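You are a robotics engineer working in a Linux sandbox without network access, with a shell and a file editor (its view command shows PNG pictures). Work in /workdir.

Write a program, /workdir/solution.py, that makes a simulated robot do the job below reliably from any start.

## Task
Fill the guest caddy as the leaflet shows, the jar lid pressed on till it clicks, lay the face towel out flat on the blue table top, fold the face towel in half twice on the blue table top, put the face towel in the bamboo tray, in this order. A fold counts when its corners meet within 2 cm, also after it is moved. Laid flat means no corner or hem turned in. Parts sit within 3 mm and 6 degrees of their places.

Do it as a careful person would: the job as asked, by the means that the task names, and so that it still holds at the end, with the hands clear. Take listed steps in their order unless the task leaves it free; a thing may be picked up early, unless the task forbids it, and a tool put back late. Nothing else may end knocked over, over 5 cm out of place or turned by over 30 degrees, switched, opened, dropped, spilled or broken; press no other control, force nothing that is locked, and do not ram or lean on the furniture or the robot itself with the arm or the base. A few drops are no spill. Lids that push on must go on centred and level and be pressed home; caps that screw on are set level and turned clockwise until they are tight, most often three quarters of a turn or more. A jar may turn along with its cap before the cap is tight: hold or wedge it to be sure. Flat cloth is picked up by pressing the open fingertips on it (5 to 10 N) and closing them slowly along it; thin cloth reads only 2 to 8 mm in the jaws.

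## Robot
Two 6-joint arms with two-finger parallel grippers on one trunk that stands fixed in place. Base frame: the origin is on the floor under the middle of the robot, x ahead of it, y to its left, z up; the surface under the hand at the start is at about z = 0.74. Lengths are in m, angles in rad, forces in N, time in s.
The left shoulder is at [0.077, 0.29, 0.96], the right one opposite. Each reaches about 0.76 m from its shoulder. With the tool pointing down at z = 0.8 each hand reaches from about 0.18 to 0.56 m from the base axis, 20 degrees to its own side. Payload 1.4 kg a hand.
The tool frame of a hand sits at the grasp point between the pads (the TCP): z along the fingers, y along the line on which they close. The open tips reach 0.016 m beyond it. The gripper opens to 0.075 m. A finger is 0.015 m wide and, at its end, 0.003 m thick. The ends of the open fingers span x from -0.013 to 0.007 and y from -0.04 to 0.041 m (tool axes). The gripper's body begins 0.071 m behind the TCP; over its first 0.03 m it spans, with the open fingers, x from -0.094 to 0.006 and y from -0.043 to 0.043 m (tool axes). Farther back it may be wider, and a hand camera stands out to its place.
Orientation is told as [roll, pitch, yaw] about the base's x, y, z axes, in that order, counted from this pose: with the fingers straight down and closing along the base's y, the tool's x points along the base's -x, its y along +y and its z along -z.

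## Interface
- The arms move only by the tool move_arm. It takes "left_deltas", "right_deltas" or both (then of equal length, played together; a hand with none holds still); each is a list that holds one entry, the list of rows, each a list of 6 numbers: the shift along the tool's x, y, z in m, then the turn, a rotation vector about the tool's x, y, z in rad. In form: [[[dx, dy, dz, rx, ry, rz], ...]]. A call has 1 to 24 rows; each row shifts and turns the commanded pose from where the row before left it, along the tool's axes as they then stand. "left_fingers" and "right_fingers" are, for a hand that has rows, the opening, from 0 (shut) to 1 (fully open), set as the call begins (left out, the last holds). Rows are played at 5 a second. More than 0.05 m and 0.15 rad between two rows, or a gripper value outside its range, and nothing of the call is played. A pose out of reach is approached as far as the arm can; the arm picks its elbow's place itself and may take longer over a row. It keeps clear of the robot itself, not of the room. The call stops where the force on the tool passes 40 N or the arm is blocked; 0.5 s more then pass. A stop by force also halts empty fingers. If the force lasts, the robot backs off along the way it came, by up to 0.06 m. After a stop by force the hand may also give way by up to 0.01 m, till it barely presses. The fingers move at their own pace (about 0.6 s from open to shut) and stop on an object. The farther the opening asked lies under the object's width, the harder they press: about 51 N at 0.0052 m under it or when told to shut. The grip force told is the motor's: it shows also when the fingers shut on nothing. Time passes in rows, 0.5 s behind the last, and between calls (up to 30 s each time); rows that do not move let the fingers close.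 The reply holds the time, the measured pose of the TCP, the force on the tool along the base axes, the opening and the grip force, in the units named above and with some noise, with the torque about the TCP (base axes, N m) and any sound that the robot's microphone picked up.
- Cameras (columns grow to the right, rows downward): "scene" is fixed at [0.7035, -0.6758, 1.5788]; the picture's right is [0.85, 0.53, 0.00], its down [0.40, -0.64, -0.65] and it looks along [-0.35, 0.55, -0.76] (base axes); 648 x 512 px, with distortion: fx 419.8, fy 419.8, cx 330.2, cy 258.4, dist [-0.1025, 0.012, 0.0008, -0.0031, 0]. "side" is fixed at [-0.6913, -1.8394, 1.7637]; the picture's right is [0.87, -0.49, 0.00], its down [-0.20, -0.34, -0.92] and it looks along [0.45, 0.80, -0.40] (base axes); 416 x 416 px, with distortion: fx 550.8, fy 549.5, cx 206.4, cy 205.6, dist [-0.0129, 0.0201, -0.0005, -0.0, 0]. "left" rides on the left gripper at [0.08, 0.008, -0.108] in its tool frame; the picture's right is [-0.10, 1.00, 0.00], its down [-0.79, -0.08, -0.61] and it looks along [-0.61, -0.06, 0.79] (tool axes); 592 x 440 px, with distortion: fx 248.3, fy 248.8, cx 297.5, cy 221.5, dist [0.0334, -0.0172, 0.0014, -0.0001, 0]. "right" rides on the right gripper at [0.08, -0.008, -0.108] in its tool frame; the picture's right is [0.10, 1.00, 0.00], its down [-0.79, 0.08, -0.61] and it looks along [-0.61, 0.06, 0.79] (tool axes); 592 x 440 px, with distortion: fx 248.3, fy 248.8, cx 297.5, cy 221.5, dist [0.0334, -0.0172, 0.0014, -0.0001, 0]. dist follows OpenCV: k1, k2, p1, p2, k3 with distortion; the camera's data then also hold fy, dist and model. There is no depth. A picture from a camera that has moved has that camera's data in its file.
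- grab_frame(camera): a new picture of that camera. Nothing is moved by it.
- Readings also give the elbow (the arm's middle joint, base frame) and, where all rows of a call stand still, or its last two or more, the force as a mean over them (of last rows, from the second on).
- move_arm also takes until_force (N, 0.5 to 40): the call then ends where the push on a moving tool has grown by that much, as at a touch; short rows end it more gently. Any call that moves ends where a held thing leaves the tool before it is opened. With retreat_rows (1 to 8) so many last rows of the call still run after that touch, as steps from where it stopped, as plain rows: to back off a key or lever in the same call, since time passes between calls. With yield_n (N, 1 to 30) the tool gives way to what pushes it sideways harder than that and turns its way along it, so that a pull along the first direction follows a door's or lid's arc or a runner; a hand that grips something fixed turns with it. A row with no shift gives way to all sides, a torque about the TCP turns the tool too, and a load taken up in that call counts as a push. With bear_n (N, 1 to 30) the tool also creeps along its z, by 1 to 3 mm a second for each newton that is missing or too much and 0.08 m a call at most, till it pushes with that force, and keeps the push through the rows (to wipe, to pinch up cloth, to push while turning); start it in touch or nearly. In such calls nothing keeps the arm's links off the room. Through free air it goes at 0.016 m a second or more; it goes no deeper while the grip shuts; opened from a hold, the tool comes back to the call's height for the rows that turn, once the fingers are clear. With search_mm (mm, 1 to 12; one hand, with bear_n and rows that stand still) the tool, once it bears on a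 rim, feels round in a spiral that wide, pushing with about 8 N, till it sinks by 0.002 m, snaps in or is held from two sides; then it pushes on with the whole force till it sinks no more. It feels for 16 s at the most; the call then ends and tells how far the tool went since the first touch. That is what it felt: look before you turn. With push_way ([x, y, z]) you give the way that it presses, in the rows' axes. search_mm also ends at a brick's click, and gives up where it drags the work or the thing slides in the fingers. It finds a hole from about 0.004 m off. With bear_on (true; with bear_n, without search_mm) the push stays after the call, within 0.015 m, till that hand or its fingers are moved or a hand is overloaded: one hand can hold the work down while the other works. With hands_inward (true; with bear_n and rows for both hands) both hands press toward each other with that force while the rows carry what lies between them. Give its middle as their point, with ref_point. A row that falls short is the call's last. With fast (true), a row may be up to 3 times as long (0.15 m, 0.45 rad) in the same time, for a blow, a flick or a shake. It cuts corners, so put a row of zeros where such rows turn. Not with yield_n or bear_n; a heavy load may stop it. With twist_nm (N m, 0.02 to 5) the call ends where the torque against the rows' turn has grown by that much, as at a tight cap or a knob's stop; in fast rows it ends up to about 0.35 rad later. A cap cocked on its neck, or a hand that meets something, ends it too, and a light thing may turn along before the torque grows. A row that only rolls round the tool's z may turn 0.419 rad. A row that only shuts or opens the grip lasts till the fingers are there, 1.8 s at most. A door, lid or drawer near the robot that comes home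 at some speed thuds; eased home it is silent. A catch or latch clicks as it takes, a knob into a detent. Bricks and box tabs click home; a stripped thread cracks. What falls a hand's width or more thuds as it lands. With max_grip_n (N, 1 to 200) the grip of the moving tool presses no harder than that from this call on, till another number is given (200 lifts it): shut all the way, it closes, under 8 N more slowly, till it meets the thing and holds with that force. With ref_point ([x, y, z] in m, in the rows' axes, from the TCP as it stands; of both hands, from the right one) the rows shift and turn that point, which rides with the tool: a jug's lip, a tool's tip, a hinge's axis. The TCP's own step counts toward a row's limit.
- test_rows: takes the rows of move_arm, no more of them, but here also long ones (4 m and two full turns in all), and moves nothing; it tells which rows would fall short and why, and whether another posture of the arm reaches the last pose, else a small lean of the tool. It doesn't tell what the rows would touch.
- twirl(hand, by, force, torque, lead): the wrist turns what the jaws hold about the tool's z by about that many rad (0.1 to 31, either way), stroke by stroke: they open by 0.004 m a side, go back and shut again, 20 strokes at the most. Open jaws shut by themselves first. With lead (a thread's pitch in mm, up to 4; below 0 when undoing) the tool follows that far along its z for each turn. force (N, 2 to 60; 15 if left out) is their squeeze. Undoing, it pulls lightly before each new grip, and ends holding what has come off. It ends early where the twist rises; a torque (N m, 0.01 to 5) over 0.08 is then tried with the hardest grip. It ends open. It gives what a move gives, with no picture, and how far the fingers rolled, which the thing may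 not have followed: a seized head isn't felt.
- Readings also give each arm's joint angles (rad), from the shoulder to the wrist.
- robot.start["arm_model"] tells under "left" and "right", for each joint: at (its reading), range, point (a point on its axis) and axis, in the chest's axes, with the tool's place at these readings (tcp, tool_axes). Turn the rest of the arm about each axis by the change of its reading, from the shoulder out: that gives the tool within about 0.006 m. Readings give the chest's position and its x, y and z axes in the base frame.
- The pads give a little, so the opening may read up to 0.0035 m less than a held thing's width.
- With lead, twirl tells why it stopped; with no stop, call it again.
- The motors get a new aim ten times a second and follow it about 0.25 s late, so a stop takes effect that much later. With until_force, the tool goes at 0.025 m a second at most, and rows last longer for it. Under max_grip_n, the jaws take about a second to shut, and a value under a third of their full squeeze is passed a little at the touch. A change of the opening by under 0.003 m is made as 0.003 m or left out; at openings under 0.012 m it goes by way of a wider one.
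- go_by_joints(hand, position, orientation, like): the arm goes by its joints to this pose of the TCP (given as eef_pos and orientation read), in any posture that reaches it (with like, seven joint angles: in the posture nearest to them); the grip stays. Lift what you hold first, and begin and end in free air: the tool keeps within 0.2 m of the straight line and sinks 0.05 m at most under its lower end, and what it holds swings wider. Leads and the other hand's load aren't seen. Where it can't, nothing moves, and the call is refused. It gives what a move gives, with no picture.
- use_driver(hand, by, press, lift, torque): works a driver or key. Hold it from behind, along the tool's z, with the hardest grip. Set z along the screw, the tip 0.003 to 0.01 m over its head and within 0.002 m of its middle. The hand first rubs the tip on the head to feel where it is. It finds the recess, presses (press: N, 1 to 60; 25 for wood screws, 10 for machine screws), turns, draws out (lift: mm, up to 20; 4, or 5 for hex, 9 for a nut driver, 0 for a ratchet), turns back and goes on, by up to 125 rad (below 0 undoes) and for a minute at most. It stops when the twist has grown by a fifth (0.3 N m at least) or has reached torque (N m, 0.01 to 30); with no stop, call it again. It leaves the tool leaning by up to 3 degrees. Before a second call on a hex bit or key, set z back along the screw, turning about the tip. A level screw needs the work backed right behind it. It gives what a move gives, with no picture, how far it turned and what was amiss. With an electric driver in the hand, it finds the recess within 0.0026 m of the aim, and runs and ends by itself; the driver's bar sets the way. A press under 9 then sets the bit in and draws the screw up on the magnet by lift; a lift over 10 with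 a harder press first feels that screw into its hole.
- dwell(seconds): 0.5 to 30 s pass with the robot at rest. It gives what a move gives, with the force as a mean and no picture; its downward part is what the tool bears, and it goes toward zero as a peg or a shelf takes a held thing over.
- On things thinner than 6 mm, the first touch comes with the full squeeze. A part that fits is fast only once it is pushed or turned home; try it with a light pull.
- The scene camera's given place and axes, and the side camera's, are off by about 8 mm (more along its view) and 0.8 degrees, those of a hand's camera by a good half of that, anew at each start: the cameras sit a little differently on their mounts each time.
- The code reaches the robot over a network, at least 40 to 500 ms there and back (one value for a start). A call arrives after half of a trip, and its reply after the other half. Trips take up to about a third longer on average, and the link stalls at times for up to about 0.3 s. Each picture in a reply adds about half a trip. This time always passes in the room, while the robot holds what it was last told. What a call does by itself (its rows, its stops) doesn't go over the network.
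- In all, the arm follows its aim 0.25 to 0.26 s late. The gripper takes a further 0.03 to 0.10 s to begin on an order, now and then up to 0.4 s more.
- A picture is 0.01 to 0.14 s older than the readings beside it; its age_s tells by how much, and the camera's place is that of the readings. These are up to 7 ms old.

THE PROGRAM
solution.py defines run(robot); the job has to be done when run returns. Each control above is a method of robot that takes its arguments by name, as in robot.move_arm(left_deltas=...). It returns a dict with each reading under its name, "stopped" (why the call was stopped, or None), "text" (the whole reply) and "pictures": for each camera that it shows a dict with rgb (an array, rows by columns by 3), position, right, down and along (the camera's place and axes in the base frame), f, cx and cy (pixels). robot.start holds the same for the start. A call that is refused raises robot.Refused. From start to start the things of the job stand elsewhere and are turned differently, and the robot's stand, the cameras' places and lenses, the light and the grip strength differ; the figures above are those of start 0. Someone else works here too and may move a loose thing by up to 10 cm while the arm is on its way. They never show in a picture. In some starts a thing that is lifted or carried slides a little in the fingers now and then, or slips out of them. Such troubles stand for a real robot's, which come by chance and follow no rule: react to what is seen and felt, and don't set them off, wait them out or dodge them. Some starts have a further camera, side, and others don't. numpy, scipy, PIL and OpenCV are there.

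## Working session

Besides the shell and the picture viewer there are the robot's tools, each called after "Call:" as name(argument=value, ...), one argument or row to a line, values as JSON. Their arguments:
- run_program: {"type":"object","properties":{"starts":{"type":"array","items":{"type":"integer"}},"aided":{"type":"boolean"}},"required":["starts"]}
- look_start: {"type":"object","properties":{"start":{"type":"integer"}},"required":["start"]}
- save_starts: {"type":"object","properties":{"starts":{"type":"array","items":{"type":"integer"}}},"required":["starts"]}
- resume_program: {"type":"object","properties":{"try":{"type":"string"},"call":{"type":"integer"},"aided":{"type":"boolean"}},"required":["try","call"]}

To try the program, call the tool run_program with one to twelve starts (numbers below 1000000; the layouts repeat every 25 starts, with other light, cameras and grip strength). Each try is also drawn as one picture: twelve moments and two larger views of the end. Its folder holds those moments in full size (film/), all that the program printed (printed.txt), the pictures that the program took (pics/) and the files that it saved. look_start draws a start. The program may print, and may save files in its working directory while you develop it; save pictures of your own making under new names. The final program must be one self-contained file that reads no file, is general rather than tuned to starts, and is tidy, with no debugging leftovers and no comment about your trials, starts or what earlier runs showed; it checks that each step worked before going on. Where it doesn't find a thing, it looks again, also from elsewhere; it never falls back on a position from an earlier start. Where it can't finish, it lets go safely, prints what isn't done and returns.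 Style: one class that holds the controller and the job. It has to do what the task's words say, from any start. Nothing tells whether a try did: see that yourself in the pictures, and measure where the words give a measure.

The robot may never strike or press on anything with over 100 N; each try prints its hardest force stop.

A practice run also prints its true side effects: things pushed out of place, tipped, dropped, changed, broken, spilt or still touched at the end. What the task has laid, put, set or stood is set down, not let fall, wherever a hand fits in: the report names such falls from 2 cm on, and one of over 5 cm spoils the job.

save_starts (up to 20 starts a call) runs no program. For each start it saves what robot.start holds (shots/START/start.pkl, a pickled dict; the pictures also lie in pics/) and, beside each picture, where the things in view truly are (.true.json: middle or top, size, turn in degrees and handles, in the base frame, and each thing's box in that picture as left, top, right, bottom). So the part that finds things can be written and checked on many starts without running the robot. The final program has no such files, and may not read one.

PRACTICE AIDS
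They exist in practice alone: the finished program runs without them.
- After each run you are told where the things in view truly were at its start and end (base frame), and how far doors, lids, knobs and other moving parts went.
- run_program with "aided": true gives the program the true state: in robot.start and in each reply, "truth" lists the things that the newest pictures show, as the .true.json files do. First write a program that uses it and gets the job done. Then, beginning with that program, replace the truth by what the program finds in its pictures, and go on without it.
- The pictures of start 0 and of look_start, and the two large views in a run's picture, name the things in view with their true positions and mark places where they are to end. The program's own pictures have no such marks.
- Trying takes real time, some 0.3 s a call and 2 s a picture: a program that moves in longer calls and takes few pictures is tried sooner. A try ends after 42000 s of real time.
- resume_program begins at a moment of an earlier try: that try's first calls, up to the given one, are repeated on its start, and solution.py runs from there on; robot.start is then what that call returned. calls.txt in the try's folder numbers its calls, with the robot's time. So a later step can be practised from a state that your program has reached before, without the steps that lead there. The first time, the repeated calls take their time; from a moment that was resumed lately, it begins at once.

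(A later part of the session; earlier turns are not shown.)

```bash
cd /workdir/dev; ./lg.sh 052 'DROP|set_aside|fit_fallen|TROUBLE in|DONE|goes_home.*False|FAILED' 170 101 108 111 117 | grep -v "DONE \(dish\|soap\)" | head -70
```

```text
== 101
[62 106] DROP jar [326.5,369.4,757.8] 1.2546438416850119 0.8
[79 136] fit_fallen jar mid [341.1,410.9,761.8] tilt 91 dir 75 true [([340.0,411.0,762.0],90,-14.0)]
[81 140] fit_fallen jar mid [339.6,411.5,770.6] tilt 88 dir 76 true [([340.0,411.0,762.0],90,-14.0)]
[83 142] fit_fallen jar mid [339.0,411.3,769.2] tilt 88 dir 76 true [([340.0,411.0,762.0],90,-14.0)]
[91 161] set_aside jar (0.002,) {} True
[112 198] check_seated DONE jar T [0.0,0.5,0.0] yaw 20 tilt 0 est [-0.6,0.6,0.0] caddy [0.3,-0.9,0.0] -0.4deg
[129 230] check_seated DONE lid T [0.0,0.5,-0.5] yaw 40 tilt 0 est [-0.1,0.2,0.0] caddy [0.5,-0.3,0.0] -0.4deg
[150 260] check_seated DONE bottle T [1.0,0.5,0.0] yaw -3 tilt 0 est [1.5,0.1,0.0] caddy [0.7,-1.0,0.0] -0.2deg
[168 286] check_seated DONE mug T [0.0,-0.5,0.0] yaw -46 tilt 0 est [-0.1,0.2,0.0] caddy [0.6,-0.0,0.0] -0.4deg
== 108
[67 116] check_seated DONE jar T [-1.0,0.5,0.0] yaw 0 tilt 0 est [-1.3,0.7,0.0] caddy [-0.4,0.8,0.0] 0.0deg
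[88 154] check_seated DONE lid T [-1.0,0.5,-0.5] yaw 77 tilt 0 est [-0.7,0.6,0.0] caddy [-0.3,0.9,0.0] 0.0deg
[96 171] DROP bottle [280.0,251.1,751.0] -1.2185007335863247 -0.6
[113 215] fit_fallen bottle mid [282.6,314.8,756.0] tilt 90 dir 108 true [([284.0,314.0,756.0],90,-162.0)]
[115 221] fit_fallen bottle mid [282.3,316.9,757.1] tilt 90 dir 107 true [([284.0,314.0,756.0],90,-162.0)]
[117 224] fit_fallen bottle mid [281.7,318.2,756.2] tilt 89 dir 108 true [([284.0,314.0,756.0],90,-162.0)]
[125 246] set_aside bottle (0.002,) {} True
[148 290] check_seated DONE bottle T [0.0,-0.5,0.0] yaw -20 tilt 0 est [1.2,-0.1,0.0] caddy [-0.0,0.7,0.0] 0.2deg
[169 327] check_seated DONE mug T [-1.0,-0.5,0.0] yaw 48 tilt 0 est [-0.1,0.2,0.0] caddy [-0.5,0.9,0.0] 0.0deg
== 111
[68 109] check_seated DONE jar T [0.0,-0.5,0.0] yaw -70 tilt 0 est [-1.2,-0.2,0.0] caddy [0.7,-0.1,0.0] -0.1deg
[91 151] check_seated DONE lid T [0.0,0.5,-0.5] yaw -26 tilt 0 est [-0.3,-0.5,0.0] caddy [1.4,0.6,0.0] 0.0deg
[111 182] check_seated DONE bottle T [0.0,1.5,0.0] yaw 15 tilt 0 est [0.6,1.2,0.0] caddy [1.4,-0.3,0.0] -0.0deg
[117 193] DROP mug [323.4,239.8,757.2] -1.224694977630723 -0.6
[150 248] check_seated DONE mug T [0.0,0.5,0.0] yaw -18 tilt 0 est [1.2,-0.4,0.0] caddy [0.4,0.1,0.0] -0.2deg
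== 117
[21 40] TROUBLE in see_held the dish is not where it was in the fingers
[38 68] TROUBLE in pick the dish is not between the fingers
[46 76] TROUBLE in pick the dish is not between the fingers
[66 108] TROUBLE in pick missed the dish
[83 136] TROUBLE in pick the dish is not between the fingers
```

```bash
cd /workdir/dev; ./lg.sh 052 'VARIANT|RIDGE|f1\.p|TROUBLE f1|f1\.end|STEP f1' 250 100 101 102 111 122 | sed -E 's/ near \[[0-9,]+\] wide [0-9]+//; s/ open [0-9.]+//'
```

```text
== 100
[0 0] VARIANT fold_once {'opening': 0.033,'aside': 0.0}
[189 339] STEP f1 
[199 356] TROUBLE f1 missed the towel
[200 356] f1.end [[548,54,743],[536,-238,743],[265,-238,746],[262,58,743]] [42.2,42.2] []
[235 428] STEP f1 
[246 446] TROUBLE f1 missed the towel
[247 446] f1.end [[535,68,743],[547,-222,743],[264,-241,744],[248,54,743]] [42.2,42.2] []
[279 510] STEP f1 
[288 525] TROUBLE f1 missed the towel
[289 525] f1.end [[531,63,743],[540,-230,743],[264,-245,746],[252,51,743]] [42.2,42.2] []
[299 541] STEP f1 
[308 553] f1.p1 [[518,64,743],[524,-230,743],[298,-250,744],[264,44,743]] [4.2,4.2] [[389,31,760],[398,-211,759]]
[309 553] RIDGE left 23 [4.2,4.2]
[309 553] TROUBLE f1 the towel is pleated between the fingers
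[310 553] f1.end [[518,64,743],[524,-230,743],[298,-250,744],[264,44,743]] [4.2,4.2] [[389,31,760],[398,-211,759]]
[343 621] STEP f1 
[352 634] f1.p1 [[513,52,743],[510,-245,743],[253,-244,744],[257,53,743]] [2.3,2.7] [[385,23,761],[383,-218,758]]
[353 634] RIDGE left 27 [2.3,2.7]
[354 634] RIDGE right 32 [2.3,2.7]
[360 650] f1.end [[460,16,747],[468,-280,749],[465,-280,743],[453,17,743]] [30.0,30.4] []
== 101
[0 0] VARIANT fold_once {'opening': 0.039,'aside': 0.015}
[260 478] STEP f1 
[270 493] f1.p1 [[564,-1,743],[556,-295,743],[306,-294,746],[306,4,743]] [3.6,3.6] [[434,-25,756],[433,-272,759]]
[271 493] RIDGE left 28 [3.6,3.6]
[272 493] RIDGE right 40 [3.6,3.6]
[278 508] f1.end [[460,-33,747],[454,-327,743],[441,-331,743],[448,-33,743]] [29.6,29.6] []
== 102
[0 0] VARIANT fold_once {'opening': 0.033,'aside': 0.03}
[381 720] STEP f1 
[392 742] TROUBLE f1 missed the towel
[393 742] f1.end [[312,-209,743],[593,-178,746],[559,116,743],[272,76,746]] [42.2,42.2] []
[429 815] STEP f1 
[441 834] TROUBLE f1 missed the towel
[442 834] f1.end [[314,-199,744],[588,-188,746],[581,108,743],[290,89,743]] [42.5,42.2] []
== 111
[0 0] VARIANT fold_once {'opening': 0.033,'aside': 0.03}
[293 574] STEP f1 
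[305 594] TROUBLE f1 missed the towel
[306 594] f1.end [[542,69,743],[571,-227,743],[292,-242,747],[296,53,751]] [3.3,42.2] [[422,30,756]]
[342 679] STEP f1 
[355 702] TROUBLE f1 missed the towel
[356 702] f1.end [[559,80,743],[588,-215,743],[311,-233,743],[312,63,746]] [3.3,42.2] [[441,40,760]]
[392 780] STEP f1 
[402 802] TROUBLE f1 missed the towel
[403 802] f1.end [[568,69,743],[591,-226,743],[314,-238,743],[317,58,748]] [8.6,42.2] [[449,35,756]]
== 122
[0 0] VARIANT fold_once {'opening': 0.039,'aside': 0.03}
[194 355] STEP f1 
[205 374] f1.p1 [[619,-3,743],[608,-298,743],[353,-289,745],[367,5,743]] [3.8,3.8] [[492,-28,758],[486,-268,755]]
[206 374] RIDGE left 21 [3.8,3.8]
[206 374] TROUBLE f1 the towel is pleated between the fingers
[207 374] f1.end [[619,-3,743],[608,-298,743],[354,-289,745],[367,5,743]] [3.8,3.8] [[492,-28,758],[486,-268,755]]
[243 454] STEP f1 
[252 469] f1.p1 [[606,7,743],[616,-289,743],[364,-297,750],[361,-1,743]] [3.8,3.6] [[488,-25,757],[493,-265,754]]
[253 469] RIDGE left 33 [3.8,3.6]
[254 469] RIDGE right 30 [3.8,3.6]
[260 486] f1.end [[468,-29,751],[466,-326,747],[461,-333,743],[474,-38,748]] [30.2,30.4] []
```

```bash
cd /workdir/dev; cat f1p.py | head -40; cat t_miss.py | head -30; sed -n '/^\[189 /,/^\[200 /p' ../runs/052_start100/log.txt | cut -c1-200
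```

```text
import re,glob,ast,sys,numpy as np,pickle
def I(v): return ','.join('%d'%x for x in np.round(v))
for d in sorted(sum((glob.glob('/workdir/runs/%s_start*'%r) for r in sys.argv[1:]),[])):
    s=d.split('/')[-1].replace('start',''); o=None; g=[]
    for l in open(d+'/log.txt'):
        m=re.match(r'\[(\d+) \d+\] (\S+) (\[\[.*?\]\]) open (\S+) .*wide (\d+) \[(.*?)\] (.*)',l)
        if 'STEP f1' in l:
            k=np.argsort(np.arctan2(*(c-c.mean(0))[:,1::-1].T)); o=np.roll(k,-np.argmin(c[k,:2]@[1,-1])); f=c[o]; w=f[2:].sum(0)-f[:2].sum(0); w=w[:2]/np.linalg.norm(w[:2]); R=np.array([w,[-w[1],w[0]]]); g=[]; out=''; hang=None
        if o is not None and ' grip ' in l and not out: g.append(','.join('%.1f'%(1000*x[0]) for x in ast.literal_eval(l.split('grip ')[1])))
        if not m: continue
        c=np.array(ast.literal_eval(m[3]),float)
        if o is None: continue
        a=c[o]
        if m[2].startswith('f1.p'):
            t=np.array(ast.literal_eval(m[7])); mv=(a-f)[:,:2]@w
            if len(t)==2:
              asym=[np.linalg.norm((a[j]-t[h])[:2])-np.linalg.norm((a[i]-t[h])[:2]) for h,(i,j) in enumerate(((0,3),(1,2)))]
              out='%s@%s grips %s | total %d,%d asym(B-A) %s'%(s,m[1],' '.join(g),mv[0]-mv[3],mv[1]-mv[2],I(asym))
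        if m[2].startswith('f1.c') and hang is None and a[:,2].min()>750: hang=I((a[0,2]-a[3,2],a[1,2]-a[2,2]))
        if m[2]=='f1.end':
            u=(a[0]+a[3]-a[1]-a[2])[:2]; u/=np.linalg.norm(u); R=np.array([[u[1],-u[0]],u])
            print(out,'hang',hang,'| L %s R %s'%(I(R@(a[3]-a[0])[:2]),I(R@(a[2]-a[1])[:2]))); o=None
# t_miss.py cols run_start:from:to ... : for each cloth grip in the range: the last near view from above, with where the finger ends came down
from lib import *
ims=[];labs=[]
for a in sys.argv[2:]:
    r,lo,hi=a.split(':'); r=r.replace('_','_start'); D=run_log(r); calls=D['calls']; S=states(r)
    for n in range(int(lo),int(hi)):
        name,kw,rr=calls[n-1]
        if name=='move_arm' and kw.get('max_grip_n')==50:
            for h in HANDS:
                if h+'_fingers' not in kw: continue
                k=next(k for k in range(n,0,-1) if calls[k-1][0]=='grab_frame' and calls[k-1][1]['camera']==h and k in S)
                J=job_at(D,S,k); v=J.look(h); J.reading=calls[n-2][2]; p,ax=J.pose(h); tip=J.tip(h)
                o,px=top([v],tip[:2],.07,s=1500)
                t=next((towel_truth(c[2]) for c in calls[n-1::-1] if towel_truth(c[2])),None)
                for s in (1,-1): cv2.line(o,*[tuple(px(tip+s*.021*ax[:,1]+d*.0075*ax[:,0]).astype(int).tolist()) for d in (1,-1)],(255,0,0),2)
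                for c in t['own_corners']: dots(o,px(c),1,(0,0,255),3)
                ims.append(o); labs.append('%s %s j%.1f z%d'%(r[-2:]+':%d'%n,h[0],1000*rr[h+'_opening'],1000*tip[2]))
montage(ims,int(sys.argv[1]),'/workdir/view/a.png',1.0,None,labs)
[189 339] look [[548, 61, 743], [546, -235, 743], [254, -233, 747], [252, 56, 743]] open 0.99 near [296, 292, 289, 289] wide 416 [74.9, 74.9] []
[189 339] see_towel neat [0] seen 1.00 area 0.0860 [[255, 56], [256, -233], [550, -238], [549, 60]] sides [289, 294, 297, 294] missing [3, 1, 7, 4] misfit 5 hems [0.0, 0.1, 0.2]
[189 339] STEP f1 
[191 344] near left [242, 56] [-13, 0]
[191 344] near left [550, 60] [1, 1]
[192 344] near right [246, -233] [-10, 0]
[192 344] near right [548, -237] [-2, 1]
[197 353] STOP stopped in row 2 (right hand): the held thing left the tool; the commanded pose is now the measured one
[199 356] TROUBLE f1 missed the towel
[200 356] f1.end [[548, 54, 743], [536, -238, 743], [265, -238, 746], [262, 58, 743]] open 0.98 near [286, 271, 271, 286] wide 407 [42.2, 42.2] []
```

```bash
cd /workdir/dev; cat > t_f1.py <<'E'
# details of each fold-1 pinch
from lib import *
import re
for d in sorted(sum((glob.glob('/workdir/runs/%s_start*'%r) for r in sys.argv[1:]),[])):
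    r=d.split('/')[-1]; ks=[int(m[1]) for m in re.finditer(r'\[(\d+) \d+\] STEP f1',open(d+'/log.txt').read())]
    if not ks: continue
    D=pickle.load(open(d+'/log.pkl','rb')); S=states(r); calls=D['calls']
    for k in ks:
        n=next((n for n in range(k+1,min(k+14,len(calls))) if calls[n-1][1].get('max_grip_n')==50),None)
        if n is None or any(k<k2<n for k2 in ks): continue
        J=job_at(D,S,max(x for x in S if x<n)); out=[]
        for h in HANDS:
            s=''
            J.reading=calls[n-2][2]; a=J.attitude(h); t0=J.tip(h); F=J.force(h); o0=J.reading[h+'_opening']
            J.reading=calls[n-1][2]; t1=J.tip(h); F1=J.force(h); o1=J.reading[h+'_opening']
            o2=calls[n][2].get(h+'_opening',0)
            out.append('%s p%.2f r%+.2f z%d>%d F%4.1f>%4.1f j%2.0f>%.1f>%.1f%s'%(h[0],a[1],a[2],t0[2]*1000-740,t1[2]*1000-740,F[2],F1[2],o0*1000,o1*1000,o2*1000,'!' if h in (calls[n][2]['stopped'] or '') else ' '))
        print(r[1:].replace('start',''),n,' | '.join(out))
E
python t_f1.py 052 049 048 2>&1 | cut -c1-150
```

```text
48_31 87 l p0.30 r-0.00 z5>5 F10.1>10.3 j42>3.8>3.8  | r p0.30 r+0.00 z4>4 F 7.7> 8.5 j42>3.8>3.8 
48_40 146 l p0.30 r-0.01 z2>2 F 9.3> 7.7 j42>3.9>3.9  | r p0.30 r+0.00 z5>5 F 9.2> 9.7 j42>3.9>3.9 
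48_51 108 l p0.32 r+0.02 z4>6 F 9.2> 8.7 j41>3.8>3.7  | r p0.30 r-0.00 z3>2 F 6.8> 6.9 j42>3.4>3.4 
48_6 72 l p0.29 r-0.01 z4>4 F10.5> 9.0 j42>3.7>3.7  | r p0.30 r+0.00 z4>4 F 8.2> 8.7 j42>3.1>3.1 
48_76 73 l p0.30 r-0.00 z4>4 F 7.9> 9.2 j42>3.8>3.8  | r p0.30 r+0.01 z2>2 F 8.2> 8.4 j42>3.8>3.5 
48_81 83 l p0.29 r-0.01 z5>5 F 9.4> 8.8 j42>4.0>4.0! | r p0.30 r-0.00 z4>3 F 7.0> 8.1 j42>0.0>0.0!
48_90 74 l p0.30 r-0.00 z2>1 F 7.1> 7.6 j42>4.1>3.8  | r p0.30 r+0.00 z6>6 F10.6>10.6 j42>8.7>8.4 
49_38 253 l p0.29 r-0.00 z3>3 F 8.9> 9.2 j36>3.4>3.4  | r p0.29 r+0.00 z2>2 F 7.1> 7.5 j36>5.6>5.4 
52_100 196 l p0.30 r+0.01 z5>5 F 8.9> 8.9 j33>0.0>0.0! | r p0.30 r+0.00 z4>4 F 9.3> 9.8 j33>0.0>0.0!
52_100 243 l p0.30 r-0.00 z5>5 F 9.7> 8.9 j33>0.0>0.0! | r p0.30 r+0.00 z3>3 F 7.9> 7.7 j33>0.0>0.0 
52_100 285 l p0.30 r+0.00 z5>5 F 9.9> 8.5 j33>0.0>0.0! | r p0.30 r-0.00 z3>3 F 8.2> 7.7 j33>0.0>0.0 
52_100 306 l p0.30 r+0.00 z5>5 F 7.0> 8.8 j33>4.2>4.2  | r p0.30 r+0.00 z3>3 F 5.0> 6.0 j33>4.2>4.2 
52_100 350 l p0.30 r+0.00 z5>5 F10.4> 8.6 j31>2.3>2.3  | r p0.30 r-0.00 z3>3 F 6.5> 6.9 j33>2.7>2.7 
52_101 268 l p0.30 r-0.00 z5>5 F 9.8>10.5 j39>3.6>3.6  | r p0.30 r+0.00 z2>3 F 6.8> 8.2 j39>3.6>3.6 
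52_102 389 l p0.31 r+0.01 z4>4 F 7.8> 8.0 j33>0.0>0.0! | r p0.30 r-0.00 z3>3 F 8.0> 8.3 j32>0.0>0.0!
52_102 438 l p0.30 r+0.00 z4>4 F 7.5> 7.7 j32>0.0>0.0! | r p0.30 r+0.00 z3>3 F10.7> 8.9 j32>0.0>0.0!
52_111 302 l p0.30 r-0.00 z2>2 F 8.5> 9.0 j33>3.3>3.3  | r p0.30 r+0.00 z2>2 F 9.2> 8.7 j33>0.0>0.0 
52_111 352 l p0.30 r-0.00 z2>2 F 7.9> 7.9 j33>3.3>3.3! | r p0.30 r-0.00 z3>3 F 8.2> 8.3 j33>0.0>0.0!
52_111 399 l p0.29 r-0.01 z2>2 F 7.0> 9.3 j33>8.6>8.6  | r p0.30 r+0.00 z2>2 F 9.9> 9.5 j33>0.0>0.0 
52_122 203 l p0.30 r+0.00 z4>5 F10.5> 9.5 j39>3.8>3.8  | r p0.30 r+0.01 z3>3 F 9.5> 9.9 j39>3.8>3.8 
52_122 250 l p0.30 r-0.00 z4>4 F 8.1> 8.1 j39>4.0>3.8  | r p0.30 r+0.00 z4>4 F 9.0> 8.3 j39>3.6>3.6 
```

```bash
cd /workdir/dev; for s in 100 101 122; do echo == $s; awk '/STEP f1/{buf=""} {buf=buf"\n"$0} END{print buf}' ../runs/052_start$s/log.txt | grep -v "^ \|RIDGE\|^$" | sed -E 's/, /,/g; s/ open [0-9.]+ near \[[0-9,]+\]//; s/ hems.*//' | cut -c1-210 | head -32; done
```

```text
== 100
[343 621] STEP f1 
[345 626] near left [233,50] [-12,-1]
[345 626] near left [536,50] [1,-1]
[346 626] near right [236,-239] [-4,0]
[346 626] near right [533,-247] [-1,1]
[352 634] f1.p1 [[513,52,743],[510,-245,743],[253,-244,744],[257,53,743]] wide 394 [2.3,2.7] [[385,23,761],[383,-218,758]]
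[353 634] near left [242,49] [-11,0]
[353 634] near left [517,50] [2,0]
[354 634] near right [248,-246] [-8,-7]
[354 634] near right [513,-249] [0,-3]
[360 650] f1.end [[460,16,747],[468,-280,749],[465,-280,743],[453,17,743]] wide 297 [30.0,30.4] []
[364 659] look [[460,16,747],[468,-280,749],[465,-280,743],[453,17,743]] wide 297 [74.9,74.9] []
[364 659] see_towel neat [1] seen 1.00 area 0.0454 [[315,12],[325,-284],[477,-282],[467,20]] sides [296,152,303,152] missing [3,2,8,6] misfit 6
[364 659] STEP f2 
[366 662] near right [465,18] [-2,-2]
[372 670] f2.s1 [[455,14,756],[468,-276,748],[465,-277,743],[449,15,752]] wide 292 [74.9,3.4] [[411,-8,754]]
[374 673] f2.c2 [[465,-146,857],[468,-276,748],[466,-277,743],[454,-141,851]] wide 137 [74.9,3.4] []
[375 673] near right [475,-279] [-2,3]
[377 677] f2.c3 [[466,-284,765],[468,-283,749],[466,-284,743],[459,-270,764]] wide 16 [74.9,3.4] [[415,-270,762]]
[380 681] f2.end [[468,-285,754],[468,-283,749],[466,-283,743],[461,-270,760]] wide 17 [74.9,23.6] []
[383 685] look [[468,-285,754],[468,-283,749],[466,-283,743],[461,-270,760]] wide 17 [74.9,74.9] []
[383 685] see_towel neat [2] seen 0.99 area 0.0227 [[323,-138],[320,-287],[470,-285],[471,-128]] sides [149,149,157,148] missing [5,2,3,4] misfit 3
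[383 685] STEP tray 
[387 692] near right [469,-287] [0,-2]
[391 698] tray.s1 [[460,-282,770],[457,-287,749],[458,-288,743],[453,-274,777]] wide 15 [74.9,6.8] [[408,-265,753]]
[393 702] tray.c2 [[463,-184,946],[454,-205,928],[478,-258,755],[454,-179,953]] wide 83 [74.9,6.8] []
[395 706] tray.c3 [[484,-487,940],[456,-462,920],[517,-510,757],[487,-480,946]] wide 78 [74.9,6.8] []
[397 711] tray.c4 [[342,-486,780],[331,-477,759],[507,-518,765],[343,-479,786]] wide 181 [74.9,6.8] [[351,-433,769]]
[400 715] tray.end [[335,-487,754],[329,-482,748],[507,-517,765],[340,-482,760]] wide 181 [74.9,29.6] []
[401 715] END [[335,-487,754],[329,-482,748],[507,-517,765],[340,-482,760]] wide 181 [74.9,29.6] []
[401 715] PARTS ['dish [-1.0,0.5,0.0] yaw 0 tilt 0','soap [0.0,1.5,0.0] yaw 0 tilt 0','jar [0.0,0.5,0.0] yaw -7 tilt 0','lid [0.0,0.5,-0.5] yaw -64 tilt 0','bottle [0.0,0.5,0.0] yaw -41 tilt 0','mug [0.0,-0.5,0
[401 715] Traceback (most recent call last):
== 101
[260 478] STEP f1 
[262 483] near left [281,2] [-12,1]
[262 483] near left [588,-3] [5,3]
[263 483] near right [277,-289] [-3,0]
[263 483] near right [581,-304] [3,-3]
[270 493] f1.p1 [[564,-1,743],[556,-295,743],[306,-294,746],[306,4,743]] wide 390 [3.6,3.6] [[434,-25,756],[433,-272,759]]
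[271 493] near left [295,3] [-7,1]
[271 493] near left [573,-2] [5,0]
[272 493] near right [298,-293] [1,-3]
[272 493] near right [562,-300] [1,3]
[278 508] f1.end [[460,-33,747],[454,-327,743],[441,-331,743],[448,-33,743]] wide 299 [29.6,29.6] []
[282 517] look [[460,-33,747],[454,-327,743],[441,-331,743],[448,-33,743]] wide 299 [75.0,74.7] []
[282 517] see_towel neat [1] seen 1.00 area 0.0450 [[314,-28],[308,-326],[458,-330],[464,-29]] sides [298,150,302,150] missing [3,2,8,6] misfit 6
[282 517] STEP f2 
[284 520] near right [466,-31] [2,-3]
[290 528] f2.s1 [[451,-34,754],[455,-322,743],[443,-326,743],[440,-40,743]] wide 292 [75.0,4.9] [[404,-51,750]]
[292 531] f2.c2 [[444,-194,868],[455,-322,743],[443,-326,743],[435,-190,853]] wide 136 [75.0,4.0] []
[293 531] near right [456,-327] [-2,3]
[295 535] f2.c3 [[441,-333,778],[455,-330,743],[442,-334,743],[432,-320,769]] wide 25 [75.0,4.2] [[390,-315,763]]
[298 539] f2.end [[443,-342,756],[455,-329,743],[442,-333,743],[436,-323,762]] wide 20 [75.0,24.1] []
[301 543] look [[443,-342,756],[455,-329,743],[442,-333,743],[436,-323,762]] wide 20 [75.0,74.7] []
[301 543] see_towel neat [2] seen 1.00 area 0.0232 [[318,-176],[296,-327],[451,-341],[466,-184]] sides [152,156,157,147] missing [4,10,8,9] misfit 8
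[301 543] STEP tray 
[305 549] near right [449,-343] [-2,-2]
[310 556] tray.s1 [[440,-330,766],[444,-338,746],[429,-338,748],[430,-325,777]] wide 19 [75.0,8.4] [[394,-313,754]]
[312 560] tray.c2 [[452,-233,952],[447,-253,929],[436,-249,935],[442,-228,957]] wide 25 [75.0,7.8] []
[314 564] tray.c3 [[530,-532,947],[513,-533,923],[514,-521,928],[534,-526,951]] wide 22 [75.0,7.8] []
[316 569] tray.c4 [[395,-532,786],[389,-539,759],[393,-527,760],[397,-527,792]] wide 14 [75.0,7.8] [[404,-490,771]]
[319 573] tray.end [[379,-533,761],[387,-541,748],[391,-528,748],[391,-533,768]] wide 14 [75.0,29.8] []
[322 577] look [[379,-533,761],[387,-541,748],[391,-528,748],[391,-533,768]] wide 14 [75.0,75.0] []
[322 577] see_towel neat [2] seen 1.00 area 0.0257 [[388,-398],[376,-548],[550,-555],[553,-399]] sides [151,175,155,165] missing [3,6,15,17] misfit 12
[323 577] END [[379,-533,761],[387,-541,748],[391,-528,748],[391,-533,768]] wide 14 [75.0,75.0] []
== 122
[243 454] STEP f1 
[245 459] near left [335,-2] [-13,-2]
[245 459] near left [639,4] [3,2]
[246 459] near right [346,-289] [-1,-2]
[246 459] near right [643,-293] [2,-3]
[252 469] f1.p1 [[606,7,743],[616,-289,743],[364,-297,750],[361,-1,743]] wide 389 [3.8,3.6] [[488,-25,757],[493,-265,754]]
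[253 469] near left [346,-5] [-9,-3]
[253 469] near left [617,2] [-2,-2]
[254 469] near right [356,-294] [-9,-5]
[254 469] near right [624,-290] [1,3]
[260 486] f1.end [[468,-29,751],[466,-326,747],[461,-333,743],[474,-38,748]] wide 304 [30.2,30.4] []
[264 496] look [[468,-29,751],[466,-326,747],[461,-333,743],[474,-38,748]] wide 304 [74.9,75.1] []
[264 496] see_towel neat [1] seen 1.00 area 0.0447 [[327,-26],[324,-325],[474,-331],[476,-29]] sides [299,150,302,149] missing [6,4,10,7] misfit 8
[264 496] STEP f2 
[266 499] near right [475,-25] [-1,3]
[270 505] f2.s1 [[447,-37,768],[468,-320,747],[462,-328,743],[457,-41,762]] wide 291 [74.9,4.1] [[407,-52,749]]
[272 509] f2.c2 [[447,-202,867],[468,-321,747],[462,-328,743],[457,-188,858]] wide 140 [74.9,4.1] []
[273 509] near right [475,-326] [1,5]
[275 514] f2.c3 [[447,-332,772],[468,-326,747],[462,-334,743],[457,-323,776]] wide 22 [74.9,4.1] [[402,-316,762]]
[278 519] f2.end [[449,-339,756],[468,-326,747],[462,-334,743],[464,-318,756]] wide 26 [74.9,24.1] []
[281 523] look [[449,-339,756],[468,-326,747],[462,-334,743],[464,-318,756]] wide 26 [74.9,74.5] []
[281 523] see_towel neat [2] seen 1.00 area 0.0231 [[325,-177],[319,-325],[465,-338],[480,-178]] sides [149,147,160,155] missing [5,2,11,5] misfit 8
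[281 523] STEP tray 
[285 530] near right [469,-339] [4,-1]
[291 539] tray.s1 [[440,-326,761],[455,-339,749],[446,-342,749],[457,-320,773]] wide 25 [74.9,8.6] [[409,-313,755]]
[293 544] tray.c2 [[451,-234,951],[452,-258,933],[446,-259,935],[464,-229,953]] wide 35 [74.9,7.6] []
[295 549] tray.c3 [[575,-514,932],[556,-519,913],[555,-512,913],[580,-530,930]] wide 31 [74.9,7.6] []
[297 554] tray.c4 [[447,-517,782],[439,-529,762],[442,-523,755],[450,-532,778]] wide 15 [74.9,7.6] [[457,-484,770]]
[300 559] tray.end [[429,-518,758],[439,-534,753],[442,-526,748],[447,-534,763]] wide 24 [74.9,29.5] []
[306 570] look [[429,-518,758],[439,-534,753],[442,-526,748],[447,-534,763]] wide 24 [74.9,75.1] []
[306 570] see_towel neat [] seen 1.00 area 0.0266 [[437,-380],[424,-536],[607,-547],[592,-383]] sides [156,184,165,156] missing [9,12,8,11] misfit 10
[307 570] END [[429,-518,758],[439,-534,753],[442,-526,748],[447,-534,763]] wide 24 [74.9,75.1] []
```

```bash
cd /workdir/dev; cat > t_scoop.py <<'E'
import re,glob,ast,sys,numpy as np
for d in sorted(glob.glob('/workdir/runs/0[3-9]*_start*')):
    try: L=open(d+'/log.txt').read().split('\n')
    except: continue
    last=None
    for i,l in enumerate(L):
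        m=re.match(r'\[(\d+) \d+\] (\S+) (\[\[.*?\]\]) open (\S+) .*wide (\d+) \[(.*?)\] (.*)',l)
        if not m: continue
        if re.match(r'(tray|f2)\.s',m[2]):
            tag=m[2].split('.')[0]
            nxt=[re.match(r'\[(\d+) \d+\] (\S+) (\[\[.*?\]\]) open (\S+) .*wide (\d+) \[(.*?)\] (.*)',x) for x in L[i+1:i+14]]; nxt=[x for x in nxt if x and x[2].startswith(tag)]
            if tag==sys.argv[1]: print(d.split('/')[-1].replace('start',''),m[1],'before w',last[5],'jaw',m[6].split(', ')[1],[ (x[2].split('.')[1],x[5],x[6].split(', ')[1]) for x in nxt[:5]].__repr__().replace("'",''))
        last=m
E
python t_scoop.py tray; python t_scoop.py f2 | cut -c1-130 | tail -32
```

```text
046_15 98 before w 70 jaw 9.3 [(c2, 117, 7.7), (c3, 175, 7.4), (c4, 227, 7.4), (end, 229, 30.4)]
046_26 127 before w 61 jaw 7.7 [(c2, 112, 6.8), (c3, 103, 6.5), (c4, 218, 6.5), (end, 238, 29.5)]
046_56 96 before w 45 jaw 6.2 [(c2, 104, 4.9), (c3, 203, 4.9), (c4, 203, 4.9), (end, 203, 29.7)]
047_15 142 before w 16 jaw 8.1 [(c2, 30, 7.7), (c4, 28, 7.7), (c6, 9, 7.7), (c8, 11, 29.8), (end, 11, 29.8)]
047_31 132 before w 24 jaw 7.0 [(c2, 27, 6.6), (c4, 23, 6.6), (c6, 18, 6.6), (c8, 19, 29.7), (end, 19, 29.7)]
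047_56 136 before w 194 jaw 3.0 [(c2, 218, 2.7), (c4, 280, 2.7), (c6, 276, 2.7), (c8, 276, 29.7), (end, 276, 29.7)]
047_6 114 before w 23 jaw 6.8 [(c2, 21, 6.5), (c4, 19, 6.5), (c6, 17, 6.5), (c8, 16, 29.6), (end, 16, 29.6)]
047_65 190 before w 21 jaw 5.9 [(c2, 93, 5.9), (c4, 102, 5.6), (c6, 161, 5.6), (c8, 159, 29.7), (end, 159, 29.7)]
047_76 173 before w 64 jaw 9.9 [(c2, 66, 9.0), (c4, 66, 8.7), (c6, 67, 8.7), (c8, 73, 29.9), (end, 73, 29.9)]
047_81 137 before w 26 jaw 8.4 [(c2, 23, 6.8), (c4, 34, 5.6), (c6, 21, 5.6), (c8, 24, 29.5), (end, 24, 29.5)]
048_31 146 before w 14 jaw 8.8 [(c2, 17, 7.7), (c4, 23, 7.7), (c6, 19, 7.7), (c8, 19, 29.7), (end, 19, 29.7)]
048_40 210 before w 213 jaw 3.1 [(c2, 178, 2.7), (c4, 275, 2.7), (c6, 283, 2.7), (c8, 283, 29.6), (end, 283, 29.6)]
048_51 171 before w 225 jaw 6.1 [(c2, 136, 4.0), (c4, 145, 2.9), (c6, 229, 2.9), (c8, 246, 29.8), (end, 246, 29.8)]
048_6 130 before w 20 jaw 8.2 [(c2, 20, 7.8), (c4, 24, 7.8), (c6, 17, 8.2), (c8, 17, 29.9), (end, 17, 29.9)]
048_76 130 before w 24 jaw 8.4 [(c2, 27, 7.8), (c4, 29, 7.5), (c6, 17, 7.5), (c8, 13, 29.6), (end, 13, 29.6)]
048_81 150 before w 19 jaw 8.1 [(c2, 16, 7.7), (c4, 21, 7.7), (c6, 15, 7.7), (c8, 21, 29.8), (end, 21, 29.8)]
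049_38 312 before w 16 jaw 7.9 [(c2, 27, 7.7), (c3, 28, 7.6), (c4, 12, 7.4), (end, 12, 30.4)]
052_100 391 before w 17 jaw 6.8 [(c2, 83, 6.8), (c3, 78, 6.8), (c4, 181, 6.8), (end, 181, 29.6)]
052_101 310 before w 20 jaw 8.4 [(c2, 25, 7.8), (c3, 22, 7.8), (c4, 14, 7.8), (end, 14, 29.8)]
052_122 291 before w 26 jaw 8.6 [(c2, 35, 7.6), (c3, 31, 7.6), (c4, 15, 7.6), (end, 24, 29.5)]
046_1 138 before w 300 jaw 3.1 [(c2, 154, 2.3), (c3, 188, 2.3), (c4, 207, 2.3), (c5, 189, 2.3), (c6, 185, 2.3)]
046_15 70 before w 304 jaw 4.3 [(c2, 92, 4.3), (c3, 66, 4.3), (c4, 212, 4.3), (c5, 70, 4.0), (c6, 70, 4.0)]
046_26 101 before w 299 jaw 4.0 [(c2, 75, 4.0), (c3, 69, 4.0), (c4, 199, 4.0), (c5, 62, 4.0), (c6, 61, 4.0)]
046_31 100 before w 305 jaw 3.8 [(c2, 224, 2.4), (c3, 225, 2.4), (c4, 209, 2.4), (c5, 214, 2.4), (c6, 215, 2.4)]
046_31 197 before w 300 jaw 2.4 [(c2, 140, 2.4), (c3, 163, 2.4), (c4, 211, 2.4), (c5, 191, 2.4), (c6, 190, 2.4)]
046_56 69 before w 302 jaw 4.3 [(c2, 44, 4.1), (c3, 62, 4.1), (c4, 201, 4.1), (c5, 46, 4.1), (c6, 47, 4.1)]
046_6 75 before w 302 jaw 4.1 [(c2, 63, 3.1), (c3, 39, 3.1), (c4, 240, 3.1), (c5, 116, 3.1), (c6, 121, 2.4)]
046_65 142 before w 308 jaw 3.8 [(c2, 220, 2.4), (c3, 169, 2.4), (c4, 214, 2.4), (c5, 138, 2.4), (c6, 127, 2.4)]
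047_15 120 before w 297 jaw 4.0 [(c2, 149, 4.0), (c4, 21, 4.0), (c6, 16, 24.2), (end, 16, 24.2)]
047_31 110 before w 292 jaw 3.5 [(c2, 143, 3.2), (c4, 23, 3.2), (c6, 24, 24.1), (end, 24, 24.1)]
047_56 108 before w 308 jaw 2.7 [(c2, 286, 2.4), (c4, 189, 2.4), (c6, 194, 24.6), (end, 194, 24.6)]
047_6 92 before w 298 jaw 3.4 [(c2, 136, 3.4), (c4, 25, 3.4), (c6, 23, 24.1), (end, 23, 24.1)]
047_65 164 before w 299 jaw 4.2 [(c2, 138, 4.2), (c4, 20, 4.2), (c6, 21, 24.1), (end, 21, 24.1)]
047_76 151 before w 305 jaw 3.8 [(c2, 198, 3.2), (c4, 64, 2.9), (c6, 64, 24.1), (end, 64, 24.1)]
047_81 115 before w 299 jaw 3.7 [(c2, 151, 3.7), (c4, 27, 3.7), (c6, 26, 23.6), (end, 26, 23.6)]
048_31 125 before w 297 jaw 4.6 [(c2, 132, 3.8), (c4, 13, 4.2), (c6, 14, 24.1), (end, 14, 24.1)]
048_40 184 before w 302 jaw 2.3 [(c2, 292, 2.3), (c4, 213, 2.3), (c6, 213, 24.6), (end, 213, 24.6)]
048_51 145 before w 309 jaw 2.6 [(c2, 289, 2.6), (c4, 215, 2.6), (c6, 225, 23.5), (end, 225, 23.5)]
048_6 110 before w 298 jaw 3.4 [(c2, 166, 3.4), (c4, 17, 2.4), (c6, 20, 24.5), (end, 20, 24.5)]
048_76 110 before w 300 jaw 6.4 [(c2, 158, 3.2), (c4, 24, 3.2), (c6, 24, 24.1), (end, 24, 24.1)]
048_81 129 before w 300 jaw 5.6 [(c2, 144, 4.0), (c4, 15, 4.3), (c6, 19, 24.2), (end, 19, 24.2)]
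049_38 291 before w 301 jaw 3.8 [(c2, 134, 3.2), (c3, 16, 3.1), (end, 16, 23.9)]
052_100 372 before w 297 jaw 3.4 [(c2, 137, 3.4), (c3, 16, 3.4), (end, 17, 23.6)]
052_101 290 before w 299 jaw 4.9 [(c2, 136, 4.0), (c3, 25, 4.2), (end, 20, 24.1)]
052_122 270 before w 304 jaw 4.1 [(c2, 140, 4.1), (c3, 22, 4.1), (end, 26, 24.1)]
```

```bash
cd /workdir/dev; cat > t_f2.py <<'E'
# corners after each fold, in the towel's frame (x from crease to hems, y to the left), counted from the bottom right corner
import re,glob,ast,sys,numpy as np
def I(v): return '%3d,%3d'%tuple(np.round(v[:2]))
for d in sorted(sum((glob.glob('/workdir/runs/%s_start*'%r) for r in sys.argv[1:]),[])):
    s=d.split('/')[-1].replace('start','')[1:]; o=None; out=''; var=''
    for l in open(d+'/log.txt'):
        if 'VARIANT' in l: var+=' '+re.sub(r"[{}' ]",'',l.split('VARIANT')[1].split(' ',2)[2].strip())
        m=re.match(r'\[(\d+) \d+\] (\S+) (\[\[.*?\]\]) open (\S+) .*wide (\d+) \[(.*?)\] (.*)',l)
        if 'STEP f1' in l:
            k=np.argsort(np.arctan2(*(c-c.mean(0))[:,1::-1].T)); o=np.roll(k,-np.argmin(c[k,:2]@[1,-1])); out=''
        if not m: continue
        c=np.array(ast.literal_eval(m[3]),float)
        if o is None: continue
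        BL,BR,TR,TL=c[o]
        if m[2]=='f1.end' and np.linalg.norm(BL-TL)<60:
            u=(BL+TL-BR-TR)[:2]; u/=np.linalg.norm(u); R=np.array([[u[1],-u[0]],u]); out='%s@%s f1 L %s R %s'%(s,m[1],I(R@(TL-BL)[:2]),I(R@(TR-BR)[:2]))
        if m[2]=='f2.end' and out and int(m[5])<70:
            out+=' | f2 TR %s TL %s BL %s w%s'%(*[I(R@(p-BR)[:2]) for p in (TR,TL,BL)],m[5])
        if m[2]=='tray.end' and out and int(m[5])<70:
            out+=' | tray TR %s TL %s BL %s w%s'%(*[I((p-BR)[:2]) for p in (TR,TL,BL)],m[5])
        if m[2] in('tray.end','END') and out: print(out,var); out=''
E
python t_f2.py 047 048 049 052
```

```text
47_15@110 f1 L  11, -1 R   3, -1 | f2 TR   3,  2 TL   2,  3 BL  -4, 16 w16 | tray TR  -6, -8 TL  -6, -9 BL   3, -6 w11  
47_31@99 f1 L  16,  0 R -17,  0 | f2 TR -18,  0 TL  -1,  1 BL -12, 21 w24 | tray TR   1, 15 TL  -2, -4 BL  11,  6 w19  
47_56@92 f1 L  18, 16 R  34, 14  put_roll:0.55
47_6@80 f1 L  16,  1 R   8,  4 | f2 TR   6,  4 TL  11,  4 BL  -1, 23 w23 | tray TR  -4, -6 TL   0,-15 BL  11, -3 w16  
47_65@152 f1 L   7,  2 R  10,  5 | f2 TR   9,  5 TL   7,  6 BL   4, 21 w21  put_roll:0.55
47_76@140 f1 L  34, -9 R   7,-12 | f2 TR   7,-11 TL  12, -3 BL -47, 21 w64  depth:0.024,inside:0.018
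47_81@103 f1 L  13,  4 R   9,  5 | f2 TR   9,  6 TL   8,  7 BL  -3, 26 w26 | tray TR   1,-13 TL   7,-16 BL  23, -7 w24  depth:0.024,inside:0.018
48_31@113 f1 L   6,  0 R  14,  0 | f2 TR  14,  1 TL  12, -6 BL  10,  7 w14 | tray TR  -6,-12 TL  -8,-17 BL   5,-18 w19  2,1) drops:[(0.17,0.0,((0.16,0.14),(0.115,0.1)),0.42,((0.055,0.045),(0.025,0.028),(0.005,0.018))),(0.23,0.4,((0.21,0.135),(0.13,0.1)),0.6,((0.06,0.045),(0.035,0.022),(0.005,0.016))),(0.21,0.0,((0.2,0.14),(0.14,0.11)),0.42,((0.06,0.05),(0.03,0.028),(0.005,0.018)))]
48_40@172 f1 L  12,  4 R   8,  6  1,2) drops:[(0.17,0.0,((0.16,0.14),(0.115,0.1)),0.42,((0.055,0.045),(0.025,0.028),(0.005,0.018))),(0.21,0.0,((0.2,0.14),(0.14,0.11)),0.42,((0.06,0.05),(0.03,0.028),(0.005,0.018))),(0.23,0.4,((0.21,0.135),(0.13,0.1)),0.6,((0.06,0.045),(0.035,0.022),(0.005,0.016)))]
48_51@133 f1 L -26, 16 R  11, 11  2,1) drops:[(0.17,0.0,((0.16,0.14),(0.115,0.1)),0.42,((0.055,0.045),(0.025,0.028),(0.005,0.018))),(0.23,0.4,((0.21,0.135),(0.13,0.1)),0.6,((0.06,0.045),(0.035,0.022),(0.005,0.016))),(0.21,0.0,((0.2,0.14),(0.14,0.11)),0.42,((0.06,0.05),(0.03,0.028),(0.005,0.018)))]
48_6@98 f1 L   9,  0 R   5,  6 | f2 TR   5,  5 TL  10,  2 BL   2, 20 w20 | tray TR  -5, -5 TL  -6,-16 BL   8,-11 w17  0,2) drops:[(0.21,0.0,((0.2,0.14),(0.14,0.11)),0.42,((0.06,0.05),(0.03,0.028),(0.005,0.018))),(0.17,0.0,((0.16,0.14),(0.115,0.1)),0.42,((0.055,0.045),(0.025,0.028),(0.005,0.018))),(0.23,0.4,((0.21,0.135),(0.13,0.1)),0.6,((0.06,0.045),(0.035,0.022),(0.005,0.016)))]
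48_76@98 f1 L   5,  5 R   8,  4 | f2 TR   9,  4 TL   8,  4 BL   4, 24 w24 | tray TR  -5, -8 TL  -4,-12 BL   8,-10 w13  1,2) drops:[(0.17,0.0,((0.16,0.14),(0.115,0.1)),0.42,((0.055,0.045),(0.025,0.028),(0.005,0.018))),(0.21,0.0,((0.2,0.14),(0.14,0.11)),0.42,((0.06,0.05),(0.03,0.028),(0.005,0.018))),(0.23,0.4,((0.21,0.135),(0.13,0.1)),0.6,((0.06,0.045),(0.035,0.022),(0.005,0.016)))]
48_81@118 f1 L   7,  4 R  11,  3 | f2 TR  10,  5 TL   8, -5 BL   8, 14 w19 | tray TR  -5, -9 TL  -6,-13 BL  11,-18 w21  0,1) drops:[(0.23,0.4,((0.21,0.135),(0.13,0.1)),0.6,((0.06,0.045),(0.035,0.022),(0.005,0.016))),(0.17,0.0,((0.16,0.14),(0.115,0.1)),0.42,((0.055,0.045),(0.025,0.028),(0.005,0.018))),(0.21,0.0,((0.2,0.14),(0.14,0.11)),0.42,((0.06,0.05),(0.03,0.028),(0.005,0.018)))]
49_38@263 f1 L   5,  4 R   8,  7 | f2 TR   7,  8 TL  -6,  3 BL  -4, 15 w16 | tray TR  -5,-11 TL  -6, -5 BL   4, -7 w12 
52_100@360 f1 L   7, -1 R   3,  0 | f2 TR   2,  0 TL   2, -2 BL  -5, 13 w17  opening:0.033,aside:0.0
52_101@278 f1 L  12,  0 R  13,  4 | f2 TR  13,  4 TL   1, -9 BL  -6, 10 w20 | tray TR  -4,-13 TL -12, -5 BL   0, -5 w14  opening:0.039,aside:0.015
52_122@260 f1 L  -6,  9 R   5,  7 | f2 TR   6,  8 TL -13, -5 BL   2, 16 w26 | tray TR  -3, -8 TL -13,  8 BL   5, -8 w24  opening:0.039,aside:0.03
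```

```bash
cd /workdir/dev; cat > t_stack.py <<'E'
from lib import *
ims=[];labs=[]
for a in sys.argv[2:]:
    r,k=a.split(':'); r=r.replace('_','_start'); J,h,rr=restore(r,int(k)); v=J.look(h)
    D=run_log(r); t=next((towel_truth(c[2]) for c in D['calls'][int(k)-1::-1] if towel_truth(c[2])),None)
    C=np.array(t['own_corners']); uv=project(v,C); ok=in_picture(v,uv); i=np.argmin(norm(C-v.place)+~ok); c=uv[norm(C-C[i])<.04].mean(0).astype(int)
    x0,y0=np.clip(c-[60,50],0,[592-120,440-100]); o=big(v,4); dots(o,uv,4,(0,0,255),2); o=o[y0*4:(y0+100)*4,x0*4:(x0+120)*4]
    ims.append(o); labs.append(a)
montage(ims,int(sys.argv[1]),'/workdir/view/a.png',1.0,None,labs)
E
python t_stack.py 3 052_100:366 052_101:284 052_122:266 052_100:387 052_101:305 052_122:285
```

```text
(no output)
```

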